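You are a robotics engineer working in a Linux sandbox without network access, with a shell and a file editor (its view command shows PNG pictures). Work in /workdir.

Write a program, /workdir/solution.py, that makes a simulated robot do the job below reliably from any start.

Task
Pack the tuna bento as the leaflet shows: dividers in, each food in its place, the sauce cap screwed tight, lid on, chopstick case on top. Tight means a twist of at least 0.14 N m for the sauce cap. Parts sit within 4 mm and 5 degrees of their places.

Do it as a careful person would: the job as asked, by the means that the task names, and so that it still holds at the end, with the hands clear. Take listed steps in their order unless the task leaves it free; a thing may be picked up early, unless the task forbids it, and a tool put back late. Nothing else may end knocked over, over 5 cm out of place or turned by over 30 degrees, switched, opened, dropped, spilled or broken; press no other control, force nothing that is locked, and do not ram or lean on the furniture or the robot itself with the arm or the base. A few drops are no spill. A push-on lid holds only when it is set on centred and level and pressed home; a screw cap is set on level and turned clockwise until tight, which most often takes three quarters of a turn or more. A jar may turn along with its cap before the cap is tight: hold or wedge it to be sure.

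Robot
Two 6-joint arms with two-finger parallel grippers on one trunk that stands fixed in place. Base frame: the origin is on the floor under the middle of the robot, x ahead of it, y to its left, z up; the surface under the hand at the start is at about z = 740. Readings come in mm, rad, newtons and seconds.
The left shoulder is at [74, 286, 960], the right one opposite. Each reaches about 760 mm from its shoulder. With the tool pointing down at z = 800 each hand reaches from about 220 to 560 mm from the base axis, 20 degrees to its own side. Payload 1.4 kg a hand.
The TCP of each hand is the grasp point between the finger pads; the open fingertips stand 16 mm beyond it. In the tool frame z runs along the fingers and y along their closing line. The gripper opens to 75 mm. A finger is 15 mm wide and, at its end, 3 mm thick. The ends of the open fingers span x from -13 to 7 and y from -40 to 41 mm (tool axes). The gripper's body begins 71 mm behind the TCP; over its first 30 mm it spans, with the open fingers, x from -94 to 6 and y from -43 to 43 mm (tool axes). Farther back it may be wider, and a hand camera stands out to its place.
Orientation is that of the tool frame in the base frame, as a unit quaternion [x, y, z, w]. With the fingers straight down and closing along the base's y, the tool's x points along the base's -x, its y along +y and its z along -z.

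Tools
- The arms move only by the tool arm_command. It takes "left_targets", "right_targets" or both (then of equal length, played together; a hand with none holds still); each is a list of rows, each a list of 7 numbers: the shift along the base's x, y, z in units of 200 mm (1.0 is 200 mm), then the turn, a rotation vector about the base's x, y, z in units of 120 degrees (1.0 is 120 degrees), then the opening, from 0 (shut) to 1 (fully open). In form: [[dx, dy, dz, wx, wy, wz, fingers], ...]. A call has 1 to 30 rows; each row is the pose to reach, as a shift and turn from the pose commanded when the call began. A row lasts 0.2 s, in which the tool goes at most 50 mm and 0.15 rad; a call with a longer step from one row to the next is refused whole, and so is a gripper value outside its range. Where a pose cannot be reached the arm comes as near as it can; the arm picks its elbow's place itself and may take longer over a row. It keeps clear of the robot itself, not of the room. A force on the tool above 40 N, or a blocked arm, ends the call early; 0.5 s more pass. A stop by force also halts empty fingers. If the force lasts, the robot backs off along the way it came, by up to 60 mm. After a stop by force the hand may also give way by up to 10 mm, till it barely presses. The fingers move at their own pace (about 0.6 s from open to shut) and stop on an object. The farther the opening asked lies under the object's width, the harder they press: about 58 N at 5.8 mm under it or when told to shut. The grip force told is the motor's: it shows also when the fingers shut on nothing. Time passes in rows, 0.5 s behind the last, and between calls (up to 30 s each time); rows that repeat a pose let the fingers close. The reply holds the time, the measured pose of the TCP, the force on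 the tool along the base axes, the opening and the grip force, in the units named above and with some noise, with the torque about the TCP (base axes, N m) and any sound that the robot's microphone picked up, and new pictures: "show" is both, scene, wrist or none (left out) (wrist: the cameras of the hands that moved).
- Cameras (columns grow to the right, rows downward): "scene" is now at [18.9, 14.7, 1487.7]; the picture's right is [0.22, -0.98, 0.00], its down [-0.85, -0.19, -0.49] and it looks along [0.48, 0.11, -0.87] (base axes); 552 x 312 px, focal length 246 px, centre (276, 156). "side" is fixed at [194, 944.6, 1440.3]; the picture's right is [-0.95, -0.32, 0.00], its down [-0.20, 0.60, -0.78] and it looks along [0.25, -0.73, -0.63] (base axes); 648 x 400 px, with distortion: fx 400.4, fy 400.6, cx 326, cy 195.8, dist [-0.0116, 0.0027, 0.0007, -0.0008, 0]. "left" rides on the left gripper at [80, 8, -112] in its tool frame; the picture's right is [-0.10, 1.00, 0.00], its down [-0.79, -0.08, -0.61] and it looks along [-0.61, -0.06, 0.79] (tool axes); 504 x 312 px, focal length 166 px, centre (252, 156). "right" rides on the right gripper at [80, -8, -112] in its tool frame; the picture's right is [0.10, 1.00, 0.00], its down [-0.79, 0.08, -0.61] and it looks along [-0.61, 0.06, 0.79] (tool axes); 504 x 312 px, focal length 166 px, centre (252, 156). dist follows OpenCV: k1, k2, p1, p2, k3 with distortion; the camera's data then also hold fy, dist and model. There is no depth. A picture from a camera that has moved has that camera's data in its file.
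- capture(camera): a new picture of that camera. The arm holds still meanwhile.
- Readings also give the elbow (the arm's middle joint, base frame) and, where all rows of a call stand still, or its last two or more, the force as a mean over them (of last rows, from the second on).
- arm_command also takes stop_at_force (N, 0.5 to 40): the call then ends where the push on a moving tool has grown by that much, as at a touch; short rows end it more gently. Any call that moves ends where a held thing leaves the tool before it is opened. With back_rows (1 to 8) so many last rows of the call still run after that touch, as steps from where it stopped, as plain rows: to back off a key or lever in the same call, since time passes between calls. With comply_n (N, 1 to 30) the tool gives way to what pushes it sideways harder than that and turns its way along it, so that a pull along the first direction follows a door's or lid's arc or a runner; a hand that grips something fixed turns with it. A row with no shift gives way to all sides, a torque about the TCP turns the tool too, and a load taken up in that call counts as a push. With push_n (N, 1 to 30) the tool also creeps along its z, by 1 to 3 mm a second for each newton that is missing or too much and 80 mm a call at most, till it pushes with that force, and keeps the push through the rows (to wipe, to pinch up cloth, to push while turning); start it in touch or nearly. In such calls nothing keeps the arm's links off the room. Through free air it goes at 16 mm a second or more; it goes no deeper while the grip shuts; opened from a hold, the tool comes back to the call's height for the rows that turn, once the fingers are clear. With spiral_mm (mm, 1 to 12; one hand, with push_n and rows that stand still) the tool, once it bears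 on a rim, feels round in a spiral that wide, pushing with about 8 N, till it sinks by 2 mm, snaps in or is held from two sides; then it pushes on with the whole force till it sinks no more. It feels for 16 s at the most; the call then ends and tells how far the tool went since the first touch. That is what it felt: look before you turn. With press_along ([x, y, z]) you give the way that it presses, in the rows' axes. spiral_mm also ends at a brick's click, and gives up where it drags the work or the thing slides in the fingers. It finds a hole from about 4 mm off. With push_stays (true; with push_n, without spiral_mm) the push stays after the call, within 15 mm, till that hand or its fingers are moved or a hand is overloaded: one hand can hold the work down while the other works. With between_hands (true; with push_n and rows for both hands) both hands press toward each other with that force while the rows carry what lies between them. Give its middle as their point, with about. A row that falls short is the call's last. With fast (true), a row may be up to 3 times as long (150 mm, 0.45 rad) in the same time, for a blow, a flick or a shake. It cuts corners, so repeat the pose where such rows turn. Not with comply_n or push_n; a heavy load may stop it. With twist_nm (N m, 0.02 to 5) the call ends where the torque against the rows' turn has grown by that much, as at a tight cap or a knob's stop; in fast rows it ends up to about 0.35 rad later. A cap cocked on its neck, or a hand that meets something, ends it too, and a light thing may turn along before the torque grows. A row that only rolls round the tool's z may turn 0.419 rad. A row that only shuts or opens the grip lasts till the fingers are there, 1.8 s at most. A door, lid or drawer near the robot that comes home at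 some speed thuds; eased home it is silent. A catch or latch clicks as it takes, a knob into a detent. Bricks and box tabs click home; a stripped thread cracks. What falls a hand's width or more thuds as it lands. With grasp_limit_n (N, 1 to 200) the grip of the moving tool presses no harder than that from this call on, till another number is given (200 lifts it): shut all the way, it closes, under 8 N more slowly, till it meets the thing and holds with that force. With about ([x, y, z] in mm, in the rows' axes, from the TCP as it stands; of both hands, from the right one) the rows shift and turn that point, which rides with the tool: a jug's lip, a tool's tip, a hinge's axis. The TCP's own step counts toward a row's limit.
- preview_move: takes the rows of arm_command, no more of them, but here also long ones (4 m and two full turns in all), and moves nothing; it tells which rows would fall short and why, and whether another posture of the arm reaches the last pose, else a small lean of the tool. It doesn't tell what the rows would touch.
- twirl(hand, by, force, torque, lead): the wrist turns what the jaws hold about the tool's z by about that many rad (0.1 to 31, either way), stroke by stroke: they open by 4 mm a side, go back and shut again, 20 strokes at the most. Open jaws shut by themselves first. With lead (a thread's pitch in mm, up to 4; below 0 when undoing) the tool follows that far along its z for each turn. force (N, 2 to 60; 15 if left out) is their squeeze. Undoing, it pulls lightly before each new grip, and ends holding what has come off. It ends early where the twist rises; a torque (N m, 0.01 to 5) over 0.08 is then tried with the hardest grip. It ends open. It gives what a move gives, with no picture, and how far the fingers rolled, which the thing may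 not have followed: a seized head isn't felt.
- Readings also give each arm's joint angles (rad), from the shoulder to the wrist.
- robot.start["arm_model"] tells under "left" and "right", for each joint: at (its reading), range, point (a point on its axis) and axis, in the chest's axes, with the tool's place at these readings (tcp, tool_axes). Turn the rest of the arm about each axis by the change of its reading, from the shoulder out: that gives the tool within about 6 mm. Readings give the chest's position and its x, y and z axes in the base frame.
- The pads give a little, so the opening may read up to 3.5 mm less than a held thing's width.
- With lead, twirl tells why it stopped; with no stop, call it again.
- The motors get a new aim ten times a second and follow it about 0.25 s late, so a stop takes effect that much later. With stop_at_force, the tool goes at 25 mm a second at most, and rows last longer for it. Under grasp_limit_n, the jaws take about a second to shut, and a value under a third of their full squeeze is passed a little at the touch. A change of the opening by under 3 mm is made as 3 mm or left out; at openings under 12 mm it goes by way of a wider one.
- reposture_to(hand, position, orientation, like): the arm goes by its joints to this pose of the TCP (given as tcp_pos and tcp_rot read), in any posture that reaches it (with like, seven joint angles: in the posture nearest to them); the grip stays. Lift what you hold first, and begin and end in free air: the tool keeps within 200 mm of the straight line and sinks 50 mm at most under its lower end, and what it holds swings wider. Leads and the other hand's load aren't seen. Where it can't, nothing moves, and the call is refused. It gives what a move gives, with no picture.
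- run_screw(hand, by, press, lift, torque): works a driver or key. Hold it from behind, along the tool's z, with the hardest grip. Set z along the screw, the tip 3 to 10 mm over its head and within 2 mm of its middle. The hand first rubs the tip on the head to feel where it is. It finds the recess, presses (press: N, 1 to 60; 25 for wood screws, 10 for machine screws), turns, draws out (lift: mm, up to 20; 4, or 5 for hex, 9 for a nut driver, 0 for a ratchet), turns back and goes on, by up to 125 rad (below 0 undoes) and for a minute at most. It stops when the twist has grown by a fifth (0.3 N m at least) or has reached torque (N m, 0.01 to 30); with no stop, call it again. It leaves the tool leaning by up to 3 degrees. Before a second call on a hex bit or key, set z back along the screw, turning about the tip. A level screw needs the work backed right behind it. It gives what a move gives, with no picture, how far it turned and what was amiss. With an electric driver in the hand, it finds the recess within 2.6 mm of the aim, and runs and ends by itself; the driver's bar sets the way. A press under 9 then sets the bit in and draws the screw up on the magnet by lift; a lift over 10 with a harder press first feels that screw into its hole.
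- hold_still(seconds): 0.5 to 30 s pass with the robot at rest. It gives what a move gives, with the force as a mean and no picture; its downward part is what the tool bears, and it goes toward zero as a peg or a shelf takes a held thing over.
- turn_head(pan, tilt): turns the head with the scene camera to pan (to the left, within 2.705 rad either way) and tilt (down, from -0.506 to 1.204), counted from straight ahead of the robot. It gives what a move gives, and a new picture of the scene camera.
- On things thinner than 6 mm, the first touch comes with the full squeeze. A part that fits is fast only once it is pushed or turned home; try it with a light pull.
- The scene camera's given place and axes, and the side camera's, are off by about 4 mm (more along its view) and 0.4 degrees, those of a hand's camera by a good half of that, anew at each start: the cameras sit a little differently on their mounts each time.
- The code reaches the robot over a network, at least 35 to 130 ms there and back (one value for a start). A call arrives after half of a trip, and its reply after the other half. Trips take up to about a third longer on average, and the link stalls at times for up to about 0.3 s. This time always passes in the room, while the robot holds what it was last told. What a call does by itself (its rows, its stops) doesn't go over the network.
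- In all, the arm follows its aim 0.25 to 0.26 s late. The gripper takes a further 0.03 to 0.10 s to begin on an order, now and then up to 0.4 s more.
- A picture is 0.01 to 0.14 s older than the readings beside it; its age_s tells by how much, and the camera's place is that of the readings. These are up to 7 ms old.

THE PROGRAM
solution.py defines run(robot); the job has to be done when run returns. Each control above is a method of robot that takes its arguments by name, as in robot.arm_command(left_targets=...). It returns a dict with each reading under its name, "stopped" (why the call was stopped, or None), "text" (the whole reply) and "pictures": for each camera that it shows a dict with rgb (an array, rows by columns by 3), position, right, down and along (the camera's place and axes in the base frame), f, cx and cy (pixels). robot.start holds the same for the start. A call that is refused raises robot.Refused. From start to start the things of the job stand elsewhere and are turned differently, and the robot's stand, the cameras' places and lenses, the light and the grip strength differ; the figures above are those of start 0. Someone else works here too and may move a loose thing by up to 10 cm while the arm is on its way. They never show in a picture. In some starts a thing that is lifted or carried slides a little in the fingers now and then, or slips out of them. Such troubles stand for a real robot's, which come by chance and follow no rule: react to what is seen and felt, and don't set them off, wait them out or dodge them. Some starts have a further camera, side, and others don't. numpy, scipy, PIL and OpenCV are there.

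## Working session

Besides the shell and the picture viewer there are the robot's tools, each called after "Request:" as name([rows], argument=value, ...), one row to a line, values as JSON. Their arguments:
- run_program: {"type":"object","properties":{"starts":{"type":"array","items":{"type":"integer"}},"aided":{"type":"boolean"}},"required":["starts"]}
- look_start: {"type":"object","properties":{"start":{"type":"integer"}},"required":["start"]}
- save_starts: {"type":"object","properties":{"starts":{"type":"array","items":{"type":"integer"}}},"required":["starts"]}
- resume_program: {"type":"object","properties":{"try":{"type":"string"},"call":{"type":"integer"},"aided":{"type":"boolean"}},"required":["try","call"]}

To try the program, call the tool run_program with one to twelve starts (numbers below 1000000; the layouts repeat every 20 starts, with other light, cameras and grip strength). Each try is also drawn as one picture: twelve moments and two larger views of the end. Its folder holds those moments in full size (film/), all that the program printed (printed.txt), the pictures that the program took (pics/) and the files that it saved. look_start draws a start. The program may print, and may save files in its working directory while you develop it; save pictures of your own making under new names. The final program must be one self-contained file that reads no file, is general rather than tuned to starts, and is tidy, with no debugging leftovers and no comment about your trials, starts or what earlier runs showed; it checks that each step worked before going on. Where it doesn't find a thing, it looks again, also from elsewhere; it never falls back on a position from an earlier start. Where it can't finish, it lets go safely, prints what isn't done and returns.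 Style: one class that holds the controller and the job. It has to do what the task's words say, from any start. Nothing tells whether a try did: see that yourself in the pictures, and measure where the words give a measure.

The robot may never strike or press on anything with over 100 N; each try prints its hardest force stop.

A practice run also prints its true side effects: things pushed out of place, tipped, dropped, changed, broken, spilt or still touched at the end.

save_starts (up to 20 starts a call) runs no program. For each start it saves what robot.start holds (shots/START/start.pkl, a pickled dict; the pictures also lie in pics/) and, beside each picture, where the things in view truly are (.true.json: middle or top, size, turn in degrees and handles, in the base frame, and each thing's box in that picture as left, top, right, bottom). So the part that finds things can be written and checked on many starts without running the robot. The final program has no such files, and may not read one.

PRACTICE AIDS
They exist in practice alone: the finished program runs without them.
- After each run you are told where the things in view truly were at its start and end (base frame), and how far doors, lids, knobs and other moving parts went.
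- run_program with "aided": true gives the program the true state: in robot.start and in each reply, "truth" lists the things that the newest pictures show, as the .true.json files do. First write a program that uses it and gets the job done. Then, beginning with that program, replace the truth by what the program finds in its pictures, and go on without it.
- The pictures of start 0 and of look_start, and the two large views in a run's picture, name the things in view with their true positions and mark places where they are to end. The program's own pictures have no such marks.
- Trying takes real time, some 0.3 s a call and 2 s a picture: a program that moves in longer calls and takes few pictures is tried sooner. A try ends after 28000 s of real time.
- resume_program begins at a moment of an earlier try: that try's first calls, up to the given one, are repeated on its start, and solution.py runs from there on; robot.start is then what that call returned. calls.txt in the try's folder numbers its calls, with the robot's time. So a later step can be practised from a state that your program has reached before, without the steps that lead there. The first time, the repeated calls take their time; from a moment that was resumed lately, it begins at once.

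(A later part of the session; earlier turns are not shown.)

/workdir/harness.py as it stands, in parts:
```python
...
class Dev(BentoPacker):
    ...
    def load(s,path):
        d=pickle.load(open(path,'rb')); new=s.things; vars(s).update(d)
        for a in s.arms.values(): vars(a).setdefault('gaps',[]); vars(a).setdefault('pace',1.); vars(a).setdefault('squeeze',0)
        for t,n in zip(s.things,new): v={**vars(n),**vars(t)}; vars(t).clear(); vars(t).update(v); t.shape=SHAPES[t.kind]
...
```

Request:
run_program(starts=[200,201,202,203,204,205,206,208,209,210,211,213], aided=true)

```text
start 200: the program ran to its end; ended at 1129 s after 792 calls; force stops 0; side effects: bento egg0 broken; bento egg1 broken; bento tuna1 broken; bento tuna2 broken; picture: runs/053_start200/film.png
truly, at the start (base frame, mm): bento box middle [547.0, 22.0, 775.0], turned -180.0 degrees; long divider middle [393.0, 70.0, 767.0], turned -90.0 degrees; bento lid middle [427.0, 489.0, 761.0], turned -2.0 degrees; short divider middle [355.0, 70.0, 767.0], turned -90.0 degrees; short divider middle [317.0, 70.0, 767.0], turned -90.0 degrees; rice ball middle [645.0, -111.0, 754.0], turned 19.0 degrees; omelette slice middle [560.0, -255.0, 761.0], turned -90.0 degrees; cucumber roll middle [280.0, -327.0, 758.0], turned -169.0 degrees; rice ball middle [650.0, -187.0, 755.0], turned 32.0 degrees; omelette slice middle [502.0, -339.0, 761.0], turned 98.0 degrees; cucumber roll middle [364.0, -145.0, 762.0], turned 75.0 degrees; seared tuna slice middle [410.0, -252.0, 758.0], turned -47.0 degrees; seared tuna slice middle [480.0, -215.0, 758.0], turned -90.0 degrees; seared tuna slice middle [560.0, -315.0, 758.0], turned -20.0 degrees; bean cup middle [575.0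, -388.0, 757.0], turned -12.0 degrees; ginger cup middle [327.0, -72.0, 763.0], turned -1.0 degrees
truly, at the end (base frame, mm): bento box middle [548.0, 22.0, 775.0], turned -180.0 degrees; long divider middle [393.0, 70.0, 767.0], turned -90.0 degrees; bento lid middle [427.0, 489.0, 761.0], turned -2.0 degrees; short divider middle [355.0, 70.0, 767.0], turned -90.0 degrees; short divider middle [317.0, 70.0, 767.0], turned -90.0 degrees; rice ball middle [645.0, -111.0, 754.0], turned 19.0 degrees; omelette slice middle [557.0, -253.0, 761.0], turned -87.0 degrees; cucumber roll middle [277.0, -327.0, 757.0], turned -164.0 degrees; rice ball middle [650.0, -187.0, 755.0], turned 32.0 degrees; omelette slice middle [501.0, -340.0, 761.0], turned 98.0 degrees; cucumber roll middle [364.0, -145.0, 762.0], turned 75.0 degrees; seared tuna slice middle [408.0, -253.0, 758.0], turned -47.0 degrees; seared tuna slice middle [473.0, -214.0, 758.0], turned -91.0 degrees; seared tuna slice middle [566.0, -309.0, 758.0], turned -21.0 degrees; bean cup middle [575.0, -387.0, 753.0], turned -15.0 degrees; ginger cup middle [327.0, -72.0, 763.0], turned -1.0 degrees
[792] t=1129 done survey  real 1553 cpu 27

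start 201: the program ran to its end; ended at 949 s after 638 calls; force stops 0; side effects: bento egg1 broken; picture: runs/053_start201/film.png
truly, at the start (base frame, mm): bento box middle [482.0, 255.0, 777.0], turned 80.0 degrees; long divider middle [343.0, 170.0, 767.0], turned -90.0 degrees; bento lid middle [364.0, 567.0, 761.0], turned -178.0 degrees; short divider middle [305.0, 170.0, 767.0], turned -90.0 degrees; short divider middle [267.0, 170.0, 767.0], turned -90.0 degrees; rice ball middle [608.0, -26.0, 754.0], turned 62.0 degrees; omelette slice middle [510.0, -155.0, 761.0], turned -90.0 degrees; cucumber roll middle [329.0, -116.0, 762.0], turned -41.0 degrees; rice ball middle [589.0, -168.0, 754.0], turned 172.0 degrees; omelette slice middle [396.0, -182.0, 761.0], turned -70.0 degrees; cucumber roll middle [460.0, -284.0, 757.0], turned 36.0 degrees; seared tuna slice middle [306.0, -287.0, 753.0], turned 54.0 degrees; seared tuna slice middle [430.0, -115.0, 758.0], turned -90.0 degrees; seared tuna slice middle [456.0, -175.0, 758.0], turned -3.0 degrees; bean cup middle [322.0, -199.0, 763.0], turned -81.0 degrees; ginger cup middle [280.0, -23.0, 763.0], turned -59.0 degrees
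truly, at the end (base frame, mm): bento box middle [482.0, 255.0, 777.0], turned 80.0 degrees; long divider middle [343.0, 170.0, 767.0], turned -90.0 degrees; bento lid middle [364.0, 567.0, 761.0], turned -178.0 degrees; short divider middle [305.0, 170.0, 767.0], turned -90.0 degrees; short divider middle [267.0, 170.0, 767.0], turned -90.0 degrees; rice ball middle [608.0, -26.0, 754.0], turned 62.0 degrees; omelette slice middle [506.0, -163.0, 761.0], turned -89.0 degrees; cucumber roll middle [329.0, -116.0, 762.0], turned -41.0 degrees; rice ball middle [589.0, -168.0, 754.0], turned 172.0 degrees; omelette slice middle [396.0, -182.0, 761.0], turned -69.0 degrees; cucumber roll middle [460.0, -287.0, 756.0], turned 40.0 degrees; seared tuna slice middle [304.0, -291.0, 752.0], turned 57.0 degrees; seared tuna slice middle [432.0, -114.0, 758.0], turned -91.0 degrees; seared tuna slice middle [455.0, -184.0, 758.0], turned -4.0 degrees; bean cup middle [322.0, -199.0, 763.0], turned -81.0 degrees; ginger cup middle [280.0, -23.0, 763.0], turned -59.0 degrees
[638] t=949 done survey  real 1350 cpu 25

start 202: the program ran to its end; ended at 1131 s after 793 calls; force stops 0; side effects: bento tuna0 broken; picture: runs/053_start202/film.png
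truly, at the start (base frame, mm): bento box middle [511.0, 63.0, 775.0], turned 166.0 degrees; long divider middle [343.0, 20.0, 767.0], turned -90.0 degrees; bento lid middle [440.0, 440.0, 761.0], turned 128.0 degrees; short divider middle [305.0, 20.0, 767.0], turned -90.0 degrees; short divider middle [267.0, 20.0, 767.0], turned -90.0 degrees; rice ball middle [586.0, -246.0, 754.0], turned -179.0 degrees; omelette slice middle [506.0, -267.0, 761.0], turned -69.0 degrees; cucumber roll middle [288.0, -438.0, 756.0], turned 46.0 degrees; rice ball middle [502.0, -103.0, 764.0], turned -106.0 degrees; omelette slice middle [540.0, -323.0, 761.0], turned -22.0 degrees; cucumber roll middle [419.0, -438.0, 756.0], turned -163.0 degrees; seared tuna slice middle [252.0, -195.0, 758.0], turned 42.0 degrees; seared tuna slice middle [388.0, -266.0, 758.0], turned 99.0 degrees; seared tuna slice middle [415.0, -386.0, 758.0], turned 88.0 degrees; bean cup middle [275.0, -375.0, 763.0], turned -39.0 degrees; ginger cup middle [352.0, -336.0, 763.0], turned -116.0 degrees
truly, at the end (base frame, mm): bento box middle [512.0, 63.0, 775.0], turned 166.0 degrees; long divider middle [343.0, 20.0, 767.0], turned -90.0 degrees; bento lid middle [440.0, 440.0, 761.0], turned 128.0 degrees; short divider middle [305.0, 20.0, 767.0], turned -90.0 degrees; short divider middle [267.0, 20.0, 767.0], turned -90.0 degrees; rice ball middle [586.0, -246.0, 754.0], turned -179.0 degrees; omelette slice middle [507.0, -266.0, 761.0], turned -68.0 degrees; cucumber roll middle [289.0, -436.0, 752.0], turned 45.0 degrees; rice ball middle [502.0, -103.0, 764.0], turned -106.0 degrees; omelette slice middle [541.0, -314.0, 761.0], turned -22.0 degrees; cucumber roll middle [420.0,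 -436.0, 752.0], turned -165.0 degrees; seared tuna slice middle [248.0, -193.0, 758.0], turned 42.0 degrees; seared tuna slice middle [384.0, -266.0, 758.0], turned 99.0 degrees; seared tuna slice middle [405.0, -383.0, 758.0], turned 88.0 degrees; bean cup middle [275.0, -375.0, 763.0], turned -39.0 degrees; ginger cup middle [352.0, -336.0, 763.0], turned -116.0 degrees
[793] t=1131 done survey  real 1617 cpu 25

start 203: the program ran to its end; ended at 1135 s after 782 calls; force stops 0; side effects: bento tuna0 broken; picture: runs/053_start203/film.png
truly, at the start (base frame, mm): bento box middle [562.0, 217.0, 777.0], turned -90.0 degrees; long divider middle [435.0, 218.0, 767.0], turned -90.0 degrees; bento lid middle [524.0, 598.0, 761.0], turned 168.0 degrees; short divider middle [397.0, 218.0, 767.0], turned -90.0 degrees; short divider middle [359.0, 218.0, 767.0], turned -90.0 degrees; rice ball middle [689.0, -12.0, 755.0], turned -10.0 degrees; omelette slice middle [615.0, -102.0, 761.0], turned -64.0 degrees; cucumber roll middle [338.0, -105.0, 762.0], turned -167.0 degrees; rice ball middle [636.0, -213.0, 764.0], turned 129.0 degrees; omelette slice middle [560.0, -200.0, 761.0], turned 59.0 degrees; cucumber roll middle [447.0, -34.0, 762.0], turned 105.0 degrees; seared tuna slice middle [399.0, -112.0, 758.0], turned -176.0 degrees; seared tuna slice middle [519.0, -68.0, 758.0], turned -90.0 degrees; seared tuna slice middle [504.0, -127.0, 758.0], turned 145.0 degrees; bean cup middle [360.0, 77.0, 763.0], turned -26.0 degrees; ginger cup middle [390.0, -193.0, 763.0], turned 129.0 degrees
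truly, at the end (base frame, mm): bento box middle [562.0, 217.0, 777.0], turned -90.0 degrees; long divider middle [435.0, 218.0, 767.0], turned -90.0 degrees; bento lid middle [524.0, 598.0, 761.0], turned 168.0 degrees; short divider middle [397.0, 218.0, 767.0], turned -90.0 degrees; short divider middle [359.0, 218.0, 767.0], turned -90.0 degrees; rice ball middle [689.0, -12.0, 755.0], turned -10.0 degrees; omelette slice middle [617.0, -103.0, 761.0], turned -63.0 degrees; cucumber roll middle [338.0, -105.0, 762.0], turned -167.0 degrees; rice ball middle [636.0, -213.0, 764.0], turned 129.0 degrees; omelette slice middle [558.0, -196.0, 761.0], turned 61.0 degrees; cucumber roll middle [447.0, -33.0, 762.0], turned 105.0 degrees; seared tuna slice middle [398.0, -109.0, 758.0], turned -175.0 degrees; seared tuna slice middle [519.0, -64.0, 758.0], turned -92.0 degrees; seared tuna slice middle [500.0, -130.0, 758.0], turned 146.0 degrees; bean cup middle [361.0, 77.0, 763.0], turned -26.0 degrees; ginger cup middle [391.0, -193.0, 763.0], turned 129.0 degrees
[782] t=1135 done survey  real 1731 cpu 23

start 204: the program ran to its end; ended at 1327 s after 778 calls; force stops 0; side effects: bento tuna1 broken; picture: runs/053_start204/film.png
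truly, at the start (base frame, mm): bento box middle [470.0, 20.0, 777.0], turned -90.0 degrees; long divider middle [343.0, 20.0, 767.0], turned -90.0 degrees; bento lid middle [344.0, 408.0, 761.0], turned 9.0 degrees; short divider middle [305.0, 20.0, 767.0], turned -90.0 degrees; short divider middle [267.0, 20.0, 767.0], turned -90.0 degrees; rice ball middle [601.0, -179.0, 754.0], turned 128.0 degrees; omelette slice middle [410.0, -382.0, 761.0], turned -42.0 degrees; cucumber roll middle [224.0, -105.0, 757.0], turned -155.0 degrees; rice ball middle [589.0, -266.0, 760.0], turned 82.0 degrees; omelette slice middle [541.0, -374.0, 761.0], turned 114.0 degrees; cucumber roll middle [271.0, -264.0, 762.0], turned 25.0 degrees; seared tuna slice middle [292.0, -363.0, 758.0], turned 40.0 degrees; seared tuna slice middle [430.0, -265.0, 758.0], turned -90.0 degrees; seared tuna slice middle [514.0, -289.0, 758.0], turned 47.0 degrees; bean cup middle [258.0, -167.0, 763.0], turned 153.0 degrees; ginger cup middle [340.0, -152.0, 763.0], turned 27.0 degrees
truly, at the end (base frame, mm): bento box middle [470.0, 20.0, 777.0], turned -90.0 degrees; long divider middle [343.0, 20.0, 767.0], turned -90.0 degrees; bento lid middle [344.0, 408.0, 761.0], turned 9.0 degrees; short divider middle [305.0, 20.0, 767.0], turned -90.0 degrees; short divider middle [267.0, 20.0, 767.0], turned -90.0 degrees; rice ball middle [601.0, -179.0, 754.0], turned 128.0 degrees; omelette slice middle [495.0, -346.0, 761.0], turned -42.0 degrees; cucumber roll middle [223.0, -105.0, 752.0], turned -161.0 degrees; rice ball middle [591.0, -266.0, 759.0], turned 85.0 degrees; omelette slice middle [541.0, -375.0, 761.0], turned 114.0 degrees; cucumber roll middle [271.0, -264.0, 762.0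], turned 25.0 degrees; seared tuna slice middle [289.0, -362.0, 758.0], turned 40.0 degrees; seared tuna slice middle [427.0, -265.0, 758.0], turned -91.0 degrees; seared tuna slice middle [511.0, -288.0, 758.0], turned 47.0 degrees; bean cup middle [258.0, -167.0, 763.0], turned 153.0 degrees; ginger cup middle [340.0, -152.0, 763.0], turned 27.0 degrees
[778] t=1327 done survey  real 1882 cpu 26

start 205: the program ran to its end; ended at 1132 s after 792 calls; force stops 0; side effects: bento tuna0 broken; bento tuna2 broken; picture: runs/053_start205/film.png
truly, at the start (base frame, mm): bento box middle [636.0, 55.0, 775.0], turned -81.0 degrees; long divider middle [443.0, 70.0, 767.0], turned -90.0 degrees; bento lid middle [483.0, 439.0, 761.0], turned 9.0 degrees; short divider middle [405.0, 70.0, 767.0], turned -90.0 degrees; short divider middle [367.0, 70.0, 767.0], turned -90.0 degrees; rice ball middle [610.0, -161.0, 764.0], turned 117.0 degrees; omelette slice middle [637.0, -243.0, 761.0], turned -17.0 degrees; cucumber roll middle [367.0, -297.0, 762.0], turned 114.0 degrees; rice ball middle [687.0, -306.0, 760.0], turned 68.0 degrees; omelette slice middle [610.0, -315.0, 761.0], turned -90.0 degrees; cucumber roll middle [645.0, -381.0, 758.0], turned 115.0 degrees; seared tuna slice middle [373.0, -55.0, 758.0], turned -73.0 degrees; seared tuna slice middle [530.0, -215.0, 758.0], turned -90.0 degrees; seared tuna slice middle [531.0, -306.0, 758.0], turned -148.0 degrees; bean cup middle [487.0, -108.0, 763.0], turned -155.0 degrees; ginger cup middle [437.0, -385.0, 758.0], turned 140.0 degrees
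truly, at the end (base frame, mm): bento box middle [638.0, 55.0, 775.0], turned -81.0 degrees; long divider middle [443.0, 70.0, 767.0], turned -90.0 degrees; bento lid middle [483.0, 439.0, 761.0], turned 9.0 degrees; short divider middle [405.0, 70.0, 767.0], turned -90.0 degrees; short divider middle [367.0, 70.0, 767.0], turned -90.0 degrees; rice ball middle [610.0, -161.0, 764.0], turned 117.0 degrees; omelette slice middle [638.0, -242.0, 761.0], turned -14.0 degrees; cucumber roll middle [367.0, -297.0, 762.0], turned 114.0 degrees; rice ball middle [691.0, -306.0, 759.0], turned 69.0 degrees; omelette slice middle [607.0, -308.0, 761.0], turned -89.0 degrees; cucumber roll middle [645.0, -384.0, 757.0], turned 109.0 degrees; seared tuna slice middle [366.0, -58.0, 758.0], turned -73.0 degrees; seared tuna slice middle [529.0, -213.0, 758.0], turned -90.0 degrees; seared tuna slice middle [530.0, -302.0, 758.0], turned -149.0 degrees; bean cup middle [487.0, -108.0, 763.0], turned -155.0 degrees; ginger cup middle [437.0, -387.0, 757.0], turned 137.0 degrees
[792] t=1132 done survey  real 1632 cpu 28

start 206: the program ran to its end; ended at 1158 s after 785 calls; force stops 0; side effects: bento egg1 broken; bento tuna1 broken; bento tuna2 broken; picture: runs/053_start206/film.png
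truly, at the start (base frame, mm): bento box middle [565.0, 139.0, 777.0], turned -91.0 degrees; long divider middle [438.0, 140.0, 767.0], turned -91.0 degrees; bento lid middle [603.0, 518.0, 761.0], turned 32.0 degrees; short divider middle [400.0, 140.0, 767.0], turned -91.0 degrees; short divider middle [362.0, 141.0, 767.0], turned -91.0 degrees; rice ball middle [677.0, -285.0, 760.0], turned -68.0 degrees; omelette slice middle [496.0, -279.0, 761.0], turned -54.0 degrees; cucumber roll middle [488.0, -116.0, 762.0], turned -118.0 degrees; rice ball middle [694.0, 53.0, 754.0], turned 68.0 degrees; omelette slice middle [603.0, -273.0, 761.0], turned 148.0 degrees; cucumber roll middle [309.0, -259.0, 755.0], turned 85.0 degrees; seared tuna slice middle [501.0, -53.0, 758.0], turned -125.0 degrees; seared tuna slice middle [614.0, -195.0, 758.0], turned 66.0 degrees; seared tuna slice middle [546.0, -171.0, 758.0], turned -4.0 degrees; bean cup middle [358.0, -192.0, 763.0], turned -67.0 degrees; ginger cup middle [400.0, -262.0, 763.0], turned -169.0 degrees
truly, at the end (base frame, mm): bento box middle [565.0, 139.0, 777.0], turned -91.0 degrees; long divider middle [438.0, 140.0, 767.0], turned -91.0 degrees; bento lid middle [603.0, 519.0, 761.0], turned 32.0 degrees; short divider middle [400.0, 141.0, 767.0], turned -91.0 degrees; short divider middle [362.0, 141.0, 767.0], turned -91.0 degrees; rice ball middle [682.0, -285.0, 760.0], turned -73.0 degrees; omelette slice middle [497.0, -277.0, 761.0], turned -52.0 degrees; cucumber roll middle [488.0, -115.0, 762.0], turned -118.0 degrees; rice ball middle [694.0, 53.0, 754.0], turned 68.0 degrees; omelette slice middle [597.0, -285.0, 761.0], turned 149.0 degrees; cucumber roll middle [309.0, -259.0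, 755.0], turned 85.0 degrees; seared tuna slice middle [491.0, -44.0, 758.0], turned -125.0 degrees; seared tuna slice middle [621.0, -192.0, 758.0], turned 65.0 degrees; seared tuna slice middle [547.0, -171.0, 758.0], turned -3.0 degrees; bean cup middle [358.0, -192.0, 763.0], turned -67.0 degrees; ginger cup middle [400.0, -261.0, 763.0], turned -169.0 degrees
[785] t=1158 done survey  real 1928 cpu 23

start 208: the program ran to its end; ended at 739 s after 497 calls; force stops 0; side effects: bento tuna2 broken; picture: runs/053_start208/film.png
truly, at the start (base frame, mm): bento box middle [614.0, 114.0, 775.0], turned -171.0 degrees; long divider middle [443.0, 120.0, 767.0], turned -90.0 degrees; bento lid middle [503.0, 538.0, 761.0], turned 150.0 degrees; short divider middle [405.0, 120.0, 767.0], turned -90.0 degrees; short divider middle [367.0, 120.0, 767.0], turned -90.0 degrees; rice ball middle [701.0, -94.0, 754.0], turned 81.0 degrees; omelette slice middle [610.0, -205.0, 761.0], turned -90.0 degrees; cucumber roll middle [356.0, -77.0, 762.0], turned -100.0 degrees; rice ball middle [704.0, -297.0, 754.0], turned 11.0 degrees; omelette slice middle [579.0, -286.0, 761.0], turned 30.0 degrees; cucumber roll middle [380.0, -11.0, 762.0], turned -110.0 degrees; seared tuna slice middle [444.0, -332.0, 754.0], turned 123.0 degrees; seared tuna slice middle [550.0, -157.0, 758.0], turned 51.0 degrees; seared tuna slice middle [526.0, -294.0, 758.0], turned 21.0 degrees; bean cup middle [532.0, -59.0, 763.0], turned -96.0 degrees; ginger cup middle [321.0, 9.0, 757.0], turned -8.0 degrees
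truly, at the end (base frame, mm): bento box middle [615.0, 114.0, 775.0], turned -171.0 degrees; long divider middle [443.0, 120.0, 767.0], turned -90.0 degrees; bento lid middle [503.0, 538.0, 761.0], turned 150.0 degrees; short divider middle [405.0, 120.0, 767.0], turned -90.0 degrees; short divider middle [367.0, 120.0, 767.0], turned -90.0 degrees; rice ball middle [701.0, -94.0, 754.0], turned 81.0 degrees; omelette slice middle [610.0, -220.0, 761.0], turned -91.0 degrees; cucumber roll middle [356.0, -77.0, 762.0], turned -100.0 degrees; rice ball middle [704.0, -297.0, 754.0], turned 11.0 degrees; omelette slice middle [640.0, -269.0, 761.0], turned 27.0 degrees; cucumber roll middle [380.0, -11.0, 762.0], turned -110.0 degrees; seared tuna slice middle [444.0, -335.0, 753.0], turned 118.0 degrees; seared tuna slice middle [544.0, -151.0, 758.0], turned 50.0 degrees; seared tuna slice middle [523.0, -287.0, 758.0], turned 22.0 degrees; bean cup middle [532.0, -59.0, 763.0], turned -96.0 degrees; ginger cup middle [323.0, 9.0, 753.0], turned -10.0 degrees
[497] t=739 done survey  real 1126 cpu 23

start 209: the program ran to its end; ended at 1205 s after 785 calls; force stops 0; side effects: bento tuna0 broken; bento tuna2 broken; picture: runs/053_start209/film.png
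truly, at the start (base frame, mm): bento box middle [594.0, 48.0, 777.0], turned 93.0 degrees; long divider middle [443.0, 20.0, 767.0], turned -90.0 degrees; bento lid middle [535.0, 408.0, 761.0], turned 70.0 degrees; short divider middle [405.0, 20.0, 767.0], turned -90.0 degrees; short divider middle [367.0, 20.0, 767.0], turned -90.0 degrees; rice ball middle [703.0, -304.0, 754.0], turned 133.0 degrees; omelette slice middle [610.0, -305.0, 761.0], turned -90.0 degrees; cucumber roll middle [367.0, -351.0, 762.0], turned -24.0 degrees; rice ball middle [558.0, -446.0, 755.0], turned -78.0 degrees; omelette slice middle [610.0, -365.0, 761.0], turned -90.0 degrees; cucumber roll middle [363.0, -148.0, 762.0], turned -31.0 degrees; seared tuna slice middle [439.0, -235.0, 758.0], turned 55.0 degrees; seared tuna slice middle [595.0, -262.0, 758.0], turned -70.0 degrees; seared tuna slice middle [531.0, -348.0, 758.0], turned -28.0 degrees; bean cup middle [657.0, -435.0, 758.0], turned 76.0 degrees; ginger cup middle [364.0, -214.0, 763.0], turned 103.0 degrees
truly, at the end (base frame, mm): bento box middle [594.0, 48.0, 777.0], turned 93.0 degrees; long divider middle [443.0, 20.0, 767.0], turned -90.0 degrees; bento lid middle [535.0, 408.0, 761.0], turned 70.0 degrees; short divider middle [405.0, 20.0, 767.0], turned -90.0 degrees; short divider middle [367.0, 20.0, 767.0], turned -90.0 degrees; rice ball middle [703.0, -304.0, 754.0], turned 133.0 degrees; omelette slice middle [610.0, -302.0, 761.0], turned -89.0 degrees; cucumber roll middle [367.0, -351.0, 762.0], turned -24.0 degrees; rice ball middle [558.0, -446.0, 755.0], turned -78.0 degrees; omelette slice middle [613.0, -361.0, 761.0], turned -89.0 degrees; cucumber roll middle [363.0, -148.0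, 762.0], turned -31.0 degrees; seared tuna slice middle [436.0, -233.0, 758.0], turned 53.0 degrees; seared tuna slice middle [592.0, -263.0, 758.0], turned -71.0 degrees; seared tuna slice middle [532.0, -354.0, 758.0], turned -29.0 degrees; bean cup middle [657.0, -437.0, 757.0], turned 74.0 degrees; ginger cup middle [364.0, -214.0, 763.0], turned 103.0 degrees
[785] t=1205 done survey  real 1737 cpu 26

start 210: the program ran to its end; ended at 1185 s after 790 calls; force stops 0; side effects: bento egg1 broken; bento tuna0 broken; bento tuna1 broken; picture: runs/053_start210/film.png
truly, at the start (base frame, mm): bento box middle [625.0, 52.0, 777.0], turned -91.0 degrees; long divider middle [498.0, 53.0, 767.0], turned -91.0 degrees; bento lid middle [534.0, 442.0, 761.0], turned 82.0 degrees; short divider middle [460.0, 53.0, 767.0], turned -91.0 degrees; short divider middle [422.0, 54.0, 767.0], turned -91.0 degrees; rice ball middle [643.0, -121.0, 764.0], turned 156.0 degrees; omelette slice middle [560.0, -352.0, 761.0], turned 30.0 degrees; cucumber roll middle [383.0, -68.0, 758.0], turned -99.0 degrees; rice ball middle [738.0, -346.0, 754.0], turned 3.0 degrees; omelette slice middle [625.0, -345.0, 761.0], turned 129.0 degrees; cucumber roll middle [480.0, -173.0, 762.0], turned -135.0 degrees; seared tuna slice middle [579.0, -129.0, 758.0], turned -114.0 degrees; seared tuna slice middle [553.0, -285.0, 758.0], turned 39.0 degrees; seared tuna slice middle [653.0, -281.0, 758.0], turned 8.0 degrees; bean cup middle [443.0, -258.0, 763.0], turned -95.0 degrees; ginger cup middle [392.0, -255.0, 763.0], turned 175.0 degrees
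truly, at the end (base frame, mm): bento box middle [625.0, 51.0, 777.0], turned -91.0 degrees; long divider middle [498.0, 53.0, 767.0], turned -91.0 degrees; bento lid middle [534.0, 441.0, 761.0], turned 82.0 degrees; short divider middle [460.0, 53.0, 767.0], turned -91.0 degrees; short divider middle [422.0, 54.0, 767.0], turned -91.0 degrees; rice ball middle [643.0, -121.0, 764.0], turned 156.0 degrees; omelette slice middle [559.0, -345.0, 761.0], turned 30.0 degrees; cucumber roll middle [380.0, -68.0, 757.0], turned -104.0 degrees; rice ball middle [738.0, -346.0, 754.0], turned 3.0 degrees; omelette slice middle [626.0, -341.0, 761.0], turned 130.0 degrees; cucumber roll middle [480.0, -173.0, 762.0], turned -135.0 degrees; seared tuna slice middle [578.0, -125.0, 758.0], turned -117.0 degrees; seared tuna slice middle [553.0, -281.0, 758.0], turned 38.0 degrees; seared tuna slice middle [654.0, -268.0, 758.0], turned 7.0 degrees; bean cup middle [443.0, -259.0, 763.0], turned -95.0 degrees; ginger cup middle [393.0, -255.0, 763.0], turned 175.0 degrees
[790] t=1185 done survey  real 1870 cpu 21

start 211: the program ran to its end; ended at 1106 s after 789 calls; force stops 0; side effects: none; picture: runs/053_start211/film.png
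truly, at the start (base frame, mm): bento box middle [568.0, 113.0, 775.0], turned 92.0 degrees; long divider middle [393.0, 120.0, 767.0], turned -90.0 degrees; bento lid middle [480.0, 498.0, 761.0], turned -75.0 degrees; short divider middle [355.0, 120.0, 767.0], turned -90.0 degrees; short divider middle [317.0, 120.0, 767.0], turned -90.0 degrees; rice ball middle [560.0, -75.0, 764.0], turned -90.0 degrees; omelette slice middle [557.0, -168.0, 761.0], turned 162.0 degrees; cucumber roll middle [338.0, -261.0, 762.0], turned -6.0 degrees; rice ball middle [657.0, -124.0, 755.0], turned 20.0 degrees; omelette slice middle [560.0, -265.0, 761.0], turned -90.0 degrees; cucumber roll middle [345.0, -126.0, 762.0], turned 2.0 degrees; seared tuna slice middle [333.0, -64.0, 758.0], turned 95.0 degrees; seared tuna slice middle [480.0, -165.0, 758.0], turned -90.0 degrees; seared tuna slice middle [503.0, -233.0, 758.0], turned 159.0 degrees; bean cup middle [484.0, -95.0, 763.0], turned -132.0 degrees; ginger cup middle [424.0, -218.0, 763.0], turned 95.0 degrees
truly, at the end (base frame, mm): bento box middle [570.0, 113.0, 775.0], turned 92.0 degrees; long divider middle [393.0, 120.0, 767.0], turned -90.0 degrees; bento lid middle [480.0, 498.0, 761.0], turned -75.0 degrees; short divider middle [355.0, 120.0, 767.0], turned -90.0 degrees; short divider middle [317.0, 120.0, 767.0], turned -90.0 degrees; rice ball middle [560.0, -75.0, 764.0], turned -90.0 degrees; omelette slice middle [556.0, -167.0, 761.0], turned 163.0 degrees; cucumber roll middle [338.0, -261.0, 762.0], turned -6.0 degrees; rice ball middle [657.0, -124.0, 755.0], turned 20.0 degrees; omelette slice middle [558.0, -253.0, 761.0], turned -88.0 degrees; cucumber roll middle [345.0, -126.0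, 762.0], turned 2.0 degrees; seared tuna slice middle [327.0, -64.0, 758.0], turned 95.0 degrees; seared tuna slice middle [472.0, -166.0, 758.0], turned -89.0 degrees; seared tuna slice middle [501.0, -237.0, 758.0], turned 159.0 degrees; bean cup middle [484.0, -95.0, 763.0], turned -132.0 degrees; ginger cup middle [424.0, -218.0, 763.0], turned 95.0 degrees
[789] t=1106 done survey  real 1691 cpu 23

start 213: the program ran to its end; ended at 1263 s after 824 calls; force stops 0; side effects: bento egg1 broken; bento tuna1 broken; picture: runs/053_start213/film.png
truly, at the start (base frame, mm): bento box middle [506.0, 69.0, 775.0], turned -13.0 degrees; long divider middle [343.0, 20.0, 767.0], turned -90.0 degrees; bento lid middle [418.0, 441.0, 761.0], turned -178.0 degrees; short divider middle [305.0, 20.0, 767.0], turned -90.0 degrees; short divider middle [267.0, 20.0, 767.0], turned -90.0 degrees; rice ball middle [596.0, -368.0, 755.0], turned 5.0 degrees; omelette slice middle [486.0, -332.0, 761.0], turned 89.0 degrees; cucumber roll middle [440.0, -143.0, 762.0], turned -164.0 degrees; rice ball middle [602.0, -179.0, 754.0], turned -78.0 degrees; omelette slice middle [517.0, -395.0, 761.0], turned -95.0 degrees; cucumber roll middle [357.0, -343.0, 762.0], turned 163.0 degrees; seared tuna slice middle [369.0, -142.0, 758.0], turned 101.0 degrees; seared tuna slice middle [430.0, -265.0, 758.0], turned -90.0 degrees; seared tuna slice middle [430.0, -325.0, 758.0], turned -90.0 degrees; bean cup middle [287.0, -280.0, 763.0], turned 65.0 degrees; ginger cup middle [427.0, -433.0, 758.0], turned 48.0 degrees
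truly, at the end (base frame, mm): bento box middle [507.0, 69.0, 775.0], turned -13.0 degrees; long divider middle [343.0, 20.0, 767.0], turned -90.0 degrees; bento lid middle [418.0, 441.0, 761.0], turned -178.0 degrees; short divider middle [305.0, 20.0, 767.0], turned -90.0 degrees; short divider middle [267.0, 20.0, 767.0], turned -90.0 degrees; rice ball middle [596.0, -368.0, 755.0], turned 5.0 degrees; omelette slice middle [488.0, -333.0, 761.0], turned 90.0 degrees; cucumber roll middle [440.0, -143.0, 762.0], turned -164.0 degrees; rice ball middle [602.0, -179.0, 754.0], turned -78.0 degrees; omelette slice middle [514.0, -393.0, 761.0], turned -95.0 degrees; cucumber roll middle [358.0, -343.0, 762.0], turned 163.0 degrees; seared tuna slice middle [398.0, -189.0, 758.0], turned 110.0 degrees; seared tuna slice middle [430.0, -264.0, 758.0], turned -90.0 degrees; seared tuna slice middle [432.0, -325.0, 758.0], turned -89.0 degrees; bean cup middle [287.0, -280.0, 763.0], turned 65.0 degrees; ginger cup middle [427.0, -435.0, 758.0], turned 44.0 degrees
[824] t=1263 done survey  real 1755 cpu 26
```

```bash
cd /workdir && cat > tmp/g6.py <<'E'
import pickle,glob,re,numpy as np,sys
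np.set_printoptions(precision=1,suppress=True,linewidth=200)
R=[]
for d in sorted(glob.glob('/workdir/runs/%s_*'%sys.argv[1])):
    P=[l for l in open(d+'/log.txt') if ' PICK ' in l]
    for f in sorted(glob.glob(d+'/grip*.pkl')):
        R.append(pickle.load(open(f,'rb')))
for mode in sorted({r[1] for r in R}):
    print('mode',mode)
    for n,m,kind,W,hand,o in R:
        if m!=mode: continue
        t=o[:,5]+o[:,6]/3.2
        print('  ',n,kind[:4],W,hand[0],'touch',np.array([np.median(t[i:i+5]) for i in range(0,len(t),5)]),'minw %.1f'%o[:,[2,5]].min(),'spk',(o[:,3]>9).sum(),(o[:,6]>9).sum(),'late',(o[:,2]-o[:,5]>.8).sum())
E
python tmp/g6.py 053
```

```text
mode 0
   200 tuna 44.0 r touch [41.2 39.8 38.8 38.9 38.9 38.3 38.2 38.2 38.3] minw 36.1 spk 3 1 late 1
   201 omel 42.0 r touch [41.8 41.9 41.9 41.3 41.1 41.  40.7 40.8 40.6] minw 37.5 spk 0 0 late 1
   202 tuna 44.0 r touch [40.8 41.  40.9 40.9 41.1 41.  41.1 41.1 41.1] minw 38.8 spk 1 0 late 0
   203 omel 42.0 r touch [42.3 42.1 42.2 42.  41.9 42.1 42.2 42.2 42.3] minw 39.6 spk 1 0 late 0
   204 tuna 44.0 r touch [44.  43.4 43.3 43.4 43.4 43.3 43.3 43.4 43.3] minw 40.9 spk 0 0 late 0
   206 tuna 44.0 r touch [43.8 43.8 43.9 43.9 43.9 40.7 40.4 39.2 39.2] minw 36.7 spk 0 0 late 2
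   208 omel 26.0 r touch [26.4 26.6 26.5 26.5 26.3 26.5 26.6 26.5 26.7] minw 24.9 spk 0 0 late 0
   209 omel 26.0 r touch [26.1 26.2 26.5 26.6 26.4 26.6 26.6 26.6 26.3] minw 23.8 spk 0 0 late 1
   210 tuna 44.0 r touch [43.5 42.5 41.7 38.6 38.5 38.5 38.6 38.3 37.9] minw 36.0 spk 2 0 late 1
   213 omel 42.0 r touch [41.9 41.9 41.9 41.9 42.  41.9 42.1 42.  41.9] minw 40.3 spk 0 0 late 0
mode 1
   202 omel 42.0 r touch [40.8 40.9 40.7 40.9 41.1 41.1 40.7 40.4 40.6] minw 37.8 spk 1 1 late 1
   203 tuna 44.0 r touch [44.2 44.  44.  44.  44.2 44.2 44.2 44.1 44.3] minw 41.4 spk 1 0 late 0
   204 omel 42.0 r touch [ 6.4  2.8  3.1  6.3  6.5  4.  11.   5.3  7.9] minw 0.0 spk 30 30 late 0
   205 tuna 44.0 r touch [44.2 44.1 42.1 41.5 41.5 41.5 41.3 41.2 41.1] minw 38.1 spk 7 0 late 0
   209 tuna 44.0 r touch [40.6 40.  39.9 40.  39.8 39.7 39.9 39.8 39.9] minw 37.2 spk 2 1 late 2
   210 omel 42.0 r touch [42.  40.6 40.5 40.6 40.1 40.2 40.4 40.2 39.8] minw 37.5 spk 2 0 late 1
   211 tuna 44.0 r touch [44.1 44.  44.1 44.1 44.3 44.1 44.2 44.4 44.4] minw 41.2 spk 3 0 late 0
   213 tuna 44.0 r touch [44.  44.  44.1 44.  44.1 43.9 44.  43.9 44. ] minw 42.6 spk 0 0 late 0
mode 2
   200 tuna 44.0 r touch [43.7 43.9 43.9 43.8 42.6 39.6 39.7 39.5 39.6] minw 37.6 spk 0 0 late 2
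   202 tuna 44.0 r touch [43.7 43.8 43.8 43.7 43.7 43.6 43.7 43.6 43.9] minw 37.1 spk 2 2 late 2
   203 omel 26.0 r touch [26.6 26.8 26.9 26.8 26.9 26.8 26.3 26.9 26.8] minw 24.1 spk 7 0 late 0
   204 tuna 44.0 r touch [43.1 43.4 43.3 43.3 42.4 42.4 42.3 42.2 42.2] minw 40.2 spk 2 0 late 1
   205 omel 42.0 r touch [42.  42.  42.  42.  42.1 42.3 42.2 42.4 42.1] minw 38.5 spk 4 0 late 0
   206 tuna 44.0 r touch [43.5 43.7 43.9 43.8 43.6 40.4 39.4 39.5 39.3] minw 36.7 spk 3 0 late 0
   209 omel 26.0 r touch [26.  24.5 23.7 24.3 23.9 24.2 23.8 23.9 24.1] minw 21.6 spk 6 0 late 3
   210 tuna 44.0 r touch [44.  43.7 43.5 43.7 41.3 40.8 39.7 39.8 39.9] minw 37.8 spk 1 1 late 1
   211 omel 42.0 r touch [42.2 41.9 41.7 41.6 41.7 41.7 41.8 41.4 41.5] minw 38.6 spk 2 1 late 1
mode 3
   200 omel 42.0 r touch [40.2 40.3 39.8 39.6 39.8 39.8 39.6 39.  38.7] minw 36.5 spk 4 0 late 1
   201 tuna 44.0 r touch [43.9 43.7 42.5 42.3 41.2 41.5 41.4 41.5 41.5] minw 39.3 spk 2 0 late 1
   203 tuna 44.0 r touch [44.2 44.  44.1 44.2 44.1 44.1 44.1 44.1 44. ] minw 40.7 spk 6 0 late 0
   204 omel 42.0 r touch [42.1 41.9 42.  42.2 42.2 42.  42.  42.1 41.8] minw 39.2 spk 8 0 late 1
   205 tuna 44.0 r touch [44.  43.8 44.  43.9 43.7 43.9 43.5 43.7 43.8] minw 41.1 spk 6 0 late 0
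   206 omel 42.0 r touch [41.6 41.6 41.7 41.6 40.1 39.8 39.3 39.4 39.4] minw 37.2 spk 3 0 late 0
   209 tuna 44.0 r touch [43.9 43.9 43.5 43.5 43.3 43.1 43.1 43.  43. ] minw 40.2 spk 2 0 late 1
   210 omel 42.0 r touch [39.4 37.8 38.  37.9 37.7 37.7 37.7 37.4 37.3] minw 34.7 spk 6 0 late 2
   211 tuna 44.0 r touch [44.2 44.2 44.2 44.2 44.3 44.4 44.3 44.3 44.4] minw 41.6 spk 3 0 late 0
   213 tuna 44.0 r touch [ 0.   3.1  4.8  4.4  3.4  8.8 12.1  8.2  3.2] minw 0.0 spk 26 26 late 0
mode 4
   200 tuna 44.0 r touch [43.9 44.  44.  44.3 43.1 43.1 43.  43.3 43.1] minw 41.4 spk 0 0 late 0
   201 omel 42.0 r touch [41.7 37.8 38.7 37.8 37.4 37.8 37.7 37.8 37.5] minw 36.6 spk 1 0 late 1
   202 tuna 44.0 r touch [43.9 44.1 44.2 44.1 43.9 44.  44.1 44.1 42.5] minw 40.9 spk 0 0 late 0
   204 tuna 44.0 r touch [44.  43.7 40.2 40.1 40.2 40.  40.1 40.2 40.3] minw 38.8 spk 1 0 late 1
   205 omel 26.0 r touch [26.6 26.3 26.2 26.3 26.3 26.  26.1 25.9 26.1] minw 23.7 spk 9 1 late 2
   206 tuna 44.0 r touch [43.7 43.8 43.8 43.8 43.8 43.8 44.  43.9 43.9] minw 42.1 spk 0 0 late 0
   208 tuna 44.0 r touch [39.9 40.  40.6 40.2 40.3 40.2 40.3 40.2 40.2] minw 38.9 spk 0 0 late 1
   210 tuna 44.0 r touch [43.9 42.1 42.  42.2 42.2 42.2 42.2 42.4 42.3] minw 40.3 spk 2 0 late 0
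   211 omel 26.0 r touch [26.7 26.9 26.8 26.6 26.6 26.8 26.6 26.4 26.5] minw 23.9 spk 10 1 late 2
   213 omel 42.0 r touch [37.8 37.5 37.8 37.3 37.3 37.3 37.5 37.1 37.6] minw 36.7 spk 0 0 late 0
mode 5
   200 omel 42.0 r touch [36.9 38.  38.1 39.1 39.1 39.1 36.9 38.8 37.7] minw 36.9 spk 1 0 late 0
   201 tuna 44.0 r touch [43.8 43.8 43.9 43.8 43.7 43.8 43.7 43.7 43.8] minw 42.0 spk 0 0 late 0
   202 omel 42.0 r touch [42.  41.7 41.2 41.1 41.2 41.1 41.2 41.2 41.4] minw 38.8 spk 4 2 late 0
   203 tuna 44.0 r touch [44.2 44.1 44.  44.3 44.  44.2 40.3 41.1 39.3] minw 39.2 spk 0 0 late 1
   205 tuna 44.0 r touch [43.7 43.4 43.3 39.6 38.7 38.7 39.2 40.3 40.7] minw 38.5 spk 2 0 late 1
   206 omel 42.0 r touch [41.5 41.8 41.6 39.  37.2 37.7 38.2 37.7 37.4] minw 36.7 spk 0 0 late 1
   208 tuna 44.0 r touch [44.1 44.4 44.3 44.3 44.3 44.2 44.4 44.4 44.2] minw 41.7 spk 1 0 late 0
   209 tuna 44.0 r touch [43.6 38.9 41.  40.  40.4 40.2 40.2 40.1 40. ] minw 38.8 spk 1 0 late 0
   211 tuna 44.0 r touch [44.1 44.  41.5 41.6 41.7 41.7 41.5 41.7 41.8] minw 38.9 spk 3 2 late 1
   213 tuna 44.0 r touch [43.9 42.7 42.9 42.9 42.9 42.8 40.6 40.3 40. ] minw 39.2 spk 2 1 late 0
```

```bash
cd /workdir && cat > tmp/g7.py <<'E'
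import pickle,glob,re,numpy as np,sys
np.set_printoptions(precision=1,suppress=True,linewidth=220)
R=[]
for d in sorted(glob.glob('/workdir/runs/%s_*'%sys.argv[1])):
    for f in sorted(glob.glob(d+'/grip*.pkl')): R.append(pickle.load(open(f,'rb')))
for n,m,kind,W,hand,o in R:
    if W<30 or np.median(o[:,5])<20: continue
    t=o[:,5]+o[:,6]/3.2; lev=W; i=0
    while i<len(t)-3:
        new=np.median(t[i:i+3])
        if t[i]<lev-1.2 and new<lev-1.2:
            print(n,m,kind[:4],i,'%.1f->%.1f'%(lev,new),'prev',o[i-1,[1,2,3,5,6]] if i else '','this',o[i]); lev=new; i+=2
        i+=1
E
python tmp/g7.py 053
```

```text
200 2 tuna 22 44.0->39.5 prev [ 1.2 43.7  1.1 43.7  0.9] this [52.8  1.2 42.6  8.6  1.9 40.7  6.2]
200 3 omel 1 42.0->40.2 prev [ 1.2 41.   2.  41.   2. ] this [51.3  1.4 39.5 11.1  1.4 38.4  5.8]
200 3 omel 38 40.2->38.7 prev [ 1.6 36.9  6.3 37.2  5.8] this [49.   1.6 37.6  4.3  1.4 37.6  3.6]
200 5 omel 0 42.0->38.0 prev  this [48.6  1.8 38.4 52.1  0.9 38.8  0.1]
200 0 tuna 0 44.0->41.2 prev  this [61.6  3.1 38.8 15.   1.3 39.5  5.8]
200 0 tuna 4 41.2->39.8 prev [ 3.3 37.2 16.8 38.   6.7] this [63.1  2.7 38.8  3.8  1.4 38.8  3.8]
200 0 tuna 11 39.8->38.6 prev [ 2.7 38.4  1.1 38.4  1.6] this [64.2  3.  37.6  3.7  1.4 37.6  3.2]
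201 3 tuna 8 44.0->42.5 prev [ 1.4 42.3  4.8 42.3  4.9] this [52.2  1.2 41.4 10.7  1.4 40.5  6.4]
201 3 tuna 20 42.5->41.2 prev [ 1.5 39.9 10.8 39.3  6.4] this [52.5  1.6 39.9  4.   1.4 39.9  3.7]
201 4 omel 4 42.0->38.4 prev [ 1.4 40.8  3.1 40.8  3. ] this [48.9  1.7 39.3  9.9  0.9 38.4  0. ]
201 0 omel 31 42.0->40.7 prev [ 2.6 40.5  1.  40.5  1.1] this [61.5  2.6 40.5  0.8  1.5 40.5  0.3]
202 4 tuna 40 44.0->42.5 prev [ 1.1 43.4  2.7 43.4  2.1] this [50.4  1.9 40.9  4.8  2.1 40.9  4.3]
202 0 tuna 1 44.0->40.6 prev [ 2.4 43.4  1.8 43.4  0.9] this [62.6  2.9 39.5 16.4  1.5 38.8  5.8]
202 1 omel 2 42.0->40.8 prev [ 2.2 39.2  5.7 39.2  5.2] this [60.2  2.2 39.2  5.9  1.3 39.2  5. ]
203 5 tuna 31 44.0->40.3 prev [ 1.2 44.   1.  44.   1.5] this [52.9  1.2 42.2  6.   1.1 40.3  0.1]
204 2 tuna 22 44.0->42.4 prev [ 1.5 43.   0.8 43.   0.7] this [50.   1.8 40.6  4.1  2.  40.6  5.6]
204 4 tuna 9 44.0->39.9 prev [ 1.2 42.3  5.2 41.3  6.2] this [51.4  1.3 38.8  3.7  1.4 38.8  3.5]
205 1 tuna 11 44.0->42.1 prev [ 2.2 42.9  2.9 42.9  2.7] this [63.3  2.2 40.7 14.5  1.9 40.3  6.5]
205 5 tuna 14 44.0->40.7 prev [ 1.4 42.9  1.6 42.9  2.1] this [52.2  1.2 42.5 13.   1.  40.7  0. ]
205 5 tuna 17 40.7->38.6 prev [ 1.2 38.5  0.1 41.1  1.1] this [50.3  1.2 38.5  0.4  2.  38.5  0. ]
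206 2 tuna 26 44.0->40.4 prev [ 1.4 42.9  2.6 42.9  2.7] this [52.8  2.6 39.5  0.9  2.  39.5  6. ]
206 3 omel 19 42.0->40.1 prev [ 1.5 41.1  2.5 41.1  2.2] this [51.   1.4 39.  11.2  2.  38.2  6.8]
206 5 omel 13 42.0->38.2 prev [ 1.2 40.6  3.2 40.6  3.9] this [50.7  1.5 41.9  0.6  1.7 38.2  0. ]
206 0 tuna 24 44.0->40.6 prev [ 2.6 43.2  1.5 43.2  2.2] this [62.1  2.4 40.3  0.   1.9 38.7  5.8]
206 0 tuna 33 40.6->39.2 prev [ 3.  39.   5.4 39.   6. ] this [61.9  3.2 38.2  6.2  2.  37.2  6. ]
208 4 tuna 0 44.0->39.9 prev  this [52.9  1.2 42.3  6.2  0.8 40.9  0. ]
209 5 tuna 3 44.0->38.9 prev [ 1.4 42.4  4.9 42.4  4. ] this [50.4  1.8 40.6 19.6  0.6 40.8  0.1]
209 1 tuna 2 44.0->40.6 prev [ 2.2 42.8  3.2 42.8  2.9] this [62.8  2.2 41.6 17.9  2.  38.8  5.9]
209 3 tuna 33 44.0->42.8 prev [ 1.6 41.4  5.2 41.2  5.6] this [50.2  1.2 41.8  3.4  1.4 41.8  3.1]
210 0 tuna 5 44.0->42.6 prev [ 2.3 42.8  2.4 42.8  2.3] this [62.9  2.8 40.6 11.5  1.4 40.9  5.3]
210 0 tuna 16 42.6->38.5 prev [ 2.5 40.6  3.  40.6  3.3] this [63.5  3.1 37.2 18.1  1.9 36.6  6.1]
210 1 omel 4 42.0->40.6 prev [ 2.  41.9  0.9 41.9  0.4] this [60.8  2.  39.7  8.   1.8 38.8  5.4]
210 2 tuna 22 44.0->40.9 prev [ 1.4 41.9  5.7 39.1 16.5] this [52.4  1.4 40.9  1.3  1.4 40.9  1.4]
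210 2 tuna 30 40.9->39.7 prev [ 1.6 40.   2.  40.   2.4] this [53.   1.7 37.8 15.   1.4 37.8  5. ]
210 3 omel 0 42.0->40.0 prev  this [50.2  1.1 39.4 10.3  1.4 38.1  6. ]
210 3 omel 5 40.0->38.0 prev [ 1.5 37.8  4.6 37.8  4.5] this [49.   1.4 36.9  9.5  1.8 36.   6.4]
210 4 tuna 3 44.0->42.1 prev [ 1.2 43.7  0.6 43.7  1. ] this [50.8  1.2 41.5  9.1  1.1 40.9  3.8]
211 5 tuna 8 44.0->41.4 prev [ 1.2 43.7  1.6 43.7  1.6] this [52.7  1.4 41.6 10.1  1.5 40.9  0.8]
213 4 omel 0 42.0->38.1 prev  this [49.   2.2 38.1  0.1  2.2 38.1  0. ]
213 5 tuna 4 44.0->42.7 prev [ 1.2 41.7 11.  41.2  6.3] this [51.2  1.3 41.7  3.4  1.4 41.7  3.3]
213 5 tuna 31 42.7->39.6 prev [ 1.3 41.4  4.1 41.7  4.5] this [51.5  1.9 40.6  0.1  2.2 40.6  0.1]
```

```bash
cd /workdir && grep -H '^GRIP [123] ' runs/046_*/log.txt | sed 's/runs.//; s/.log.txt//' | cut -c1-190 | head -40; cat tmp/c1.py | head -20
```

```text
"""c1.py RUN_S a b : calls"""
import pickle,sys,numpy as np
np.set_printoptions(precision=2,suppress=True,linewidth=200)
r=sys.argv[1].replace('_','_start'); a,b=int(sys.argv[2]),int(sys.argv[3])
C=[]
with open(f'/workdir/runs/{r}/calls.pkl','rb') as f:
    while True:
        try: C.append(pickle.load(f))
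        except EOFError: break
for n,name,kw,rep in C:
    if a<=n<=b and name!='capture':
        h='right' if 'right_targets' in kw or kw.get('hand')=='right' else 'left'
        rows=np.array(kw.get(h+'_targets',[[0]*7]))
        print(n,name[:3],h[0],len(rows),(rows[-1,:3]*200).round().astype(int),'op',round(rows[-1,6]*75),np.round(rep[h+'_tcp_pos']).astype(int),'w',rep[h+'_width'],'g',rep[h+'_grip_force'],*(['F',rep[h+'_ft_force'],'q',np.array(rep[h+'_joint angles'])[[0,1,3,4,5,6]]] if len(sys.argv)>4 else []),(rep.get('stopped') or '')[:12],kw.get('grasp_limit_n',''))
```

```bash
cd /workdir; for d in runs/046_*; do echo $d; grep -v '^\[' $d/log.txt | cut -c1-170 | head -5; done
```

```text
runs/046_start207
GRIP 0 tuna 44.0 n 64 w [39.1 42.6 42.9] F [ 1.9  4.  20.9] last 41.0/10.7 40.7/20.9 40.7/6.5 39.1/7.4 40.3/6.1
GRIP 0 omelette 42.0 n 70 w [39.5 40.7 41.8] F [2.1 3.4 7.6] last 40.7/4.3 39.9/5.8 40.7/3.8 41.0/2.3 40.7/3.3
GRIP 0 roll 32.0 n 7 w [27.4 27.7 28.5] F [ 2.4  7.  10.2] last 27.7/7.5 27.7/10.2 27.7/7.0 28.1/2.8 28.5/2.4
GRIP 0 tuna 44.0 n 20 w [40.7 42.6 42.9] F [ 2.4  4.1 10.5] last 42.9/3.2 41.0/10.5 41.0/5.2 40.7/5.0 40.7/5.7
GRIP 0 omelette 42.0 n 70 w [37.2 38.8 40.7] F [ 2.2  6.5 18.5] last 38.0/10.8 38.4/7.6 38.8/6.2 38.8/6.4 38.4/6.6
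runs/046_start227
Traceback (most recent call last):
  File "solution.py", line 2696, in run
    try: experiment(s)
         ~~~~~~~~~~^^^
  File "solution.py", line 2722, in experiment
runs/046_start247
Traceback (most recent call last):
  File "solution.py", line 2696, in run
    try: experiment(s)
         ~~~~~~~~~~^^^
  File "solution.py", line 2722, in experiment
runs/046_start267
Traceback (most recent call last):
  File "solution.py", line 2696, in run
    try: experiment(s)
         ~~~~~~~~~~^^^
  File "solution.py", line 2722, in experiment
runs/046_start287
GRIP 4 tuna 44.0 n 70 w [42.3 42.8 43.7] F [0.9 3.5 5.1] last 42.3/4.9 43.1/3.1 42.6/3.7 42.6/4.7 43.1/3.2
GRIP 4 omelette 42.0 n 70 w [39.2 40.9 41.7] F [0.9 3.5 6.6] last 40.6/4.3 40.9/3.1 40.6/4.1 40.6/4.9 40.9/2.4
GRIP 4 roll 32.0 n 70 w [26.6 30.  30.5] F [ 0.2  1.3 15.3] last 28.3/2.9 28.8/1.8 30.0/0.5 30.2/1.0 26.6/5.3
GRIP 4 tuna 44.0 n 70 w [42.3 42.7 43.7] F [1.1 3.5 5. ] last 42.8/3.5 43.1/1.8 42.8/3.7 43.1/2.5 42.8/2.9
GRIP 4 omelette 42.0 n 70 w [39.2 40.9 41.7] F [0.3 3.2 5.4] last 41.4/1.3 40.9/3.1 40.6/3.3 40.6/4.9 41.7/1.3
runs/046_start307
Traceback (most recent call last):
  File "solution.py", line 2696, in run
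    try: experiment(s)
         ~~~~~~~~~~^^^
  File "solution.py", line 2722, in experiment
runs/046_start327
Traceback (most recent call last):
  File "solution.py", line 2696, in run
    try: experiment(s)
         ~~~~~~~~~~^^^
  File "solution.py", line 2722, in experiment
runs/046_start347
Traceback (most recent call last):
  File "solution.py", line 2696, in run
    try: experiment(s)
         ~~~~~~~~~~^^^
  File "solution.py", line 2722, in experiment
```

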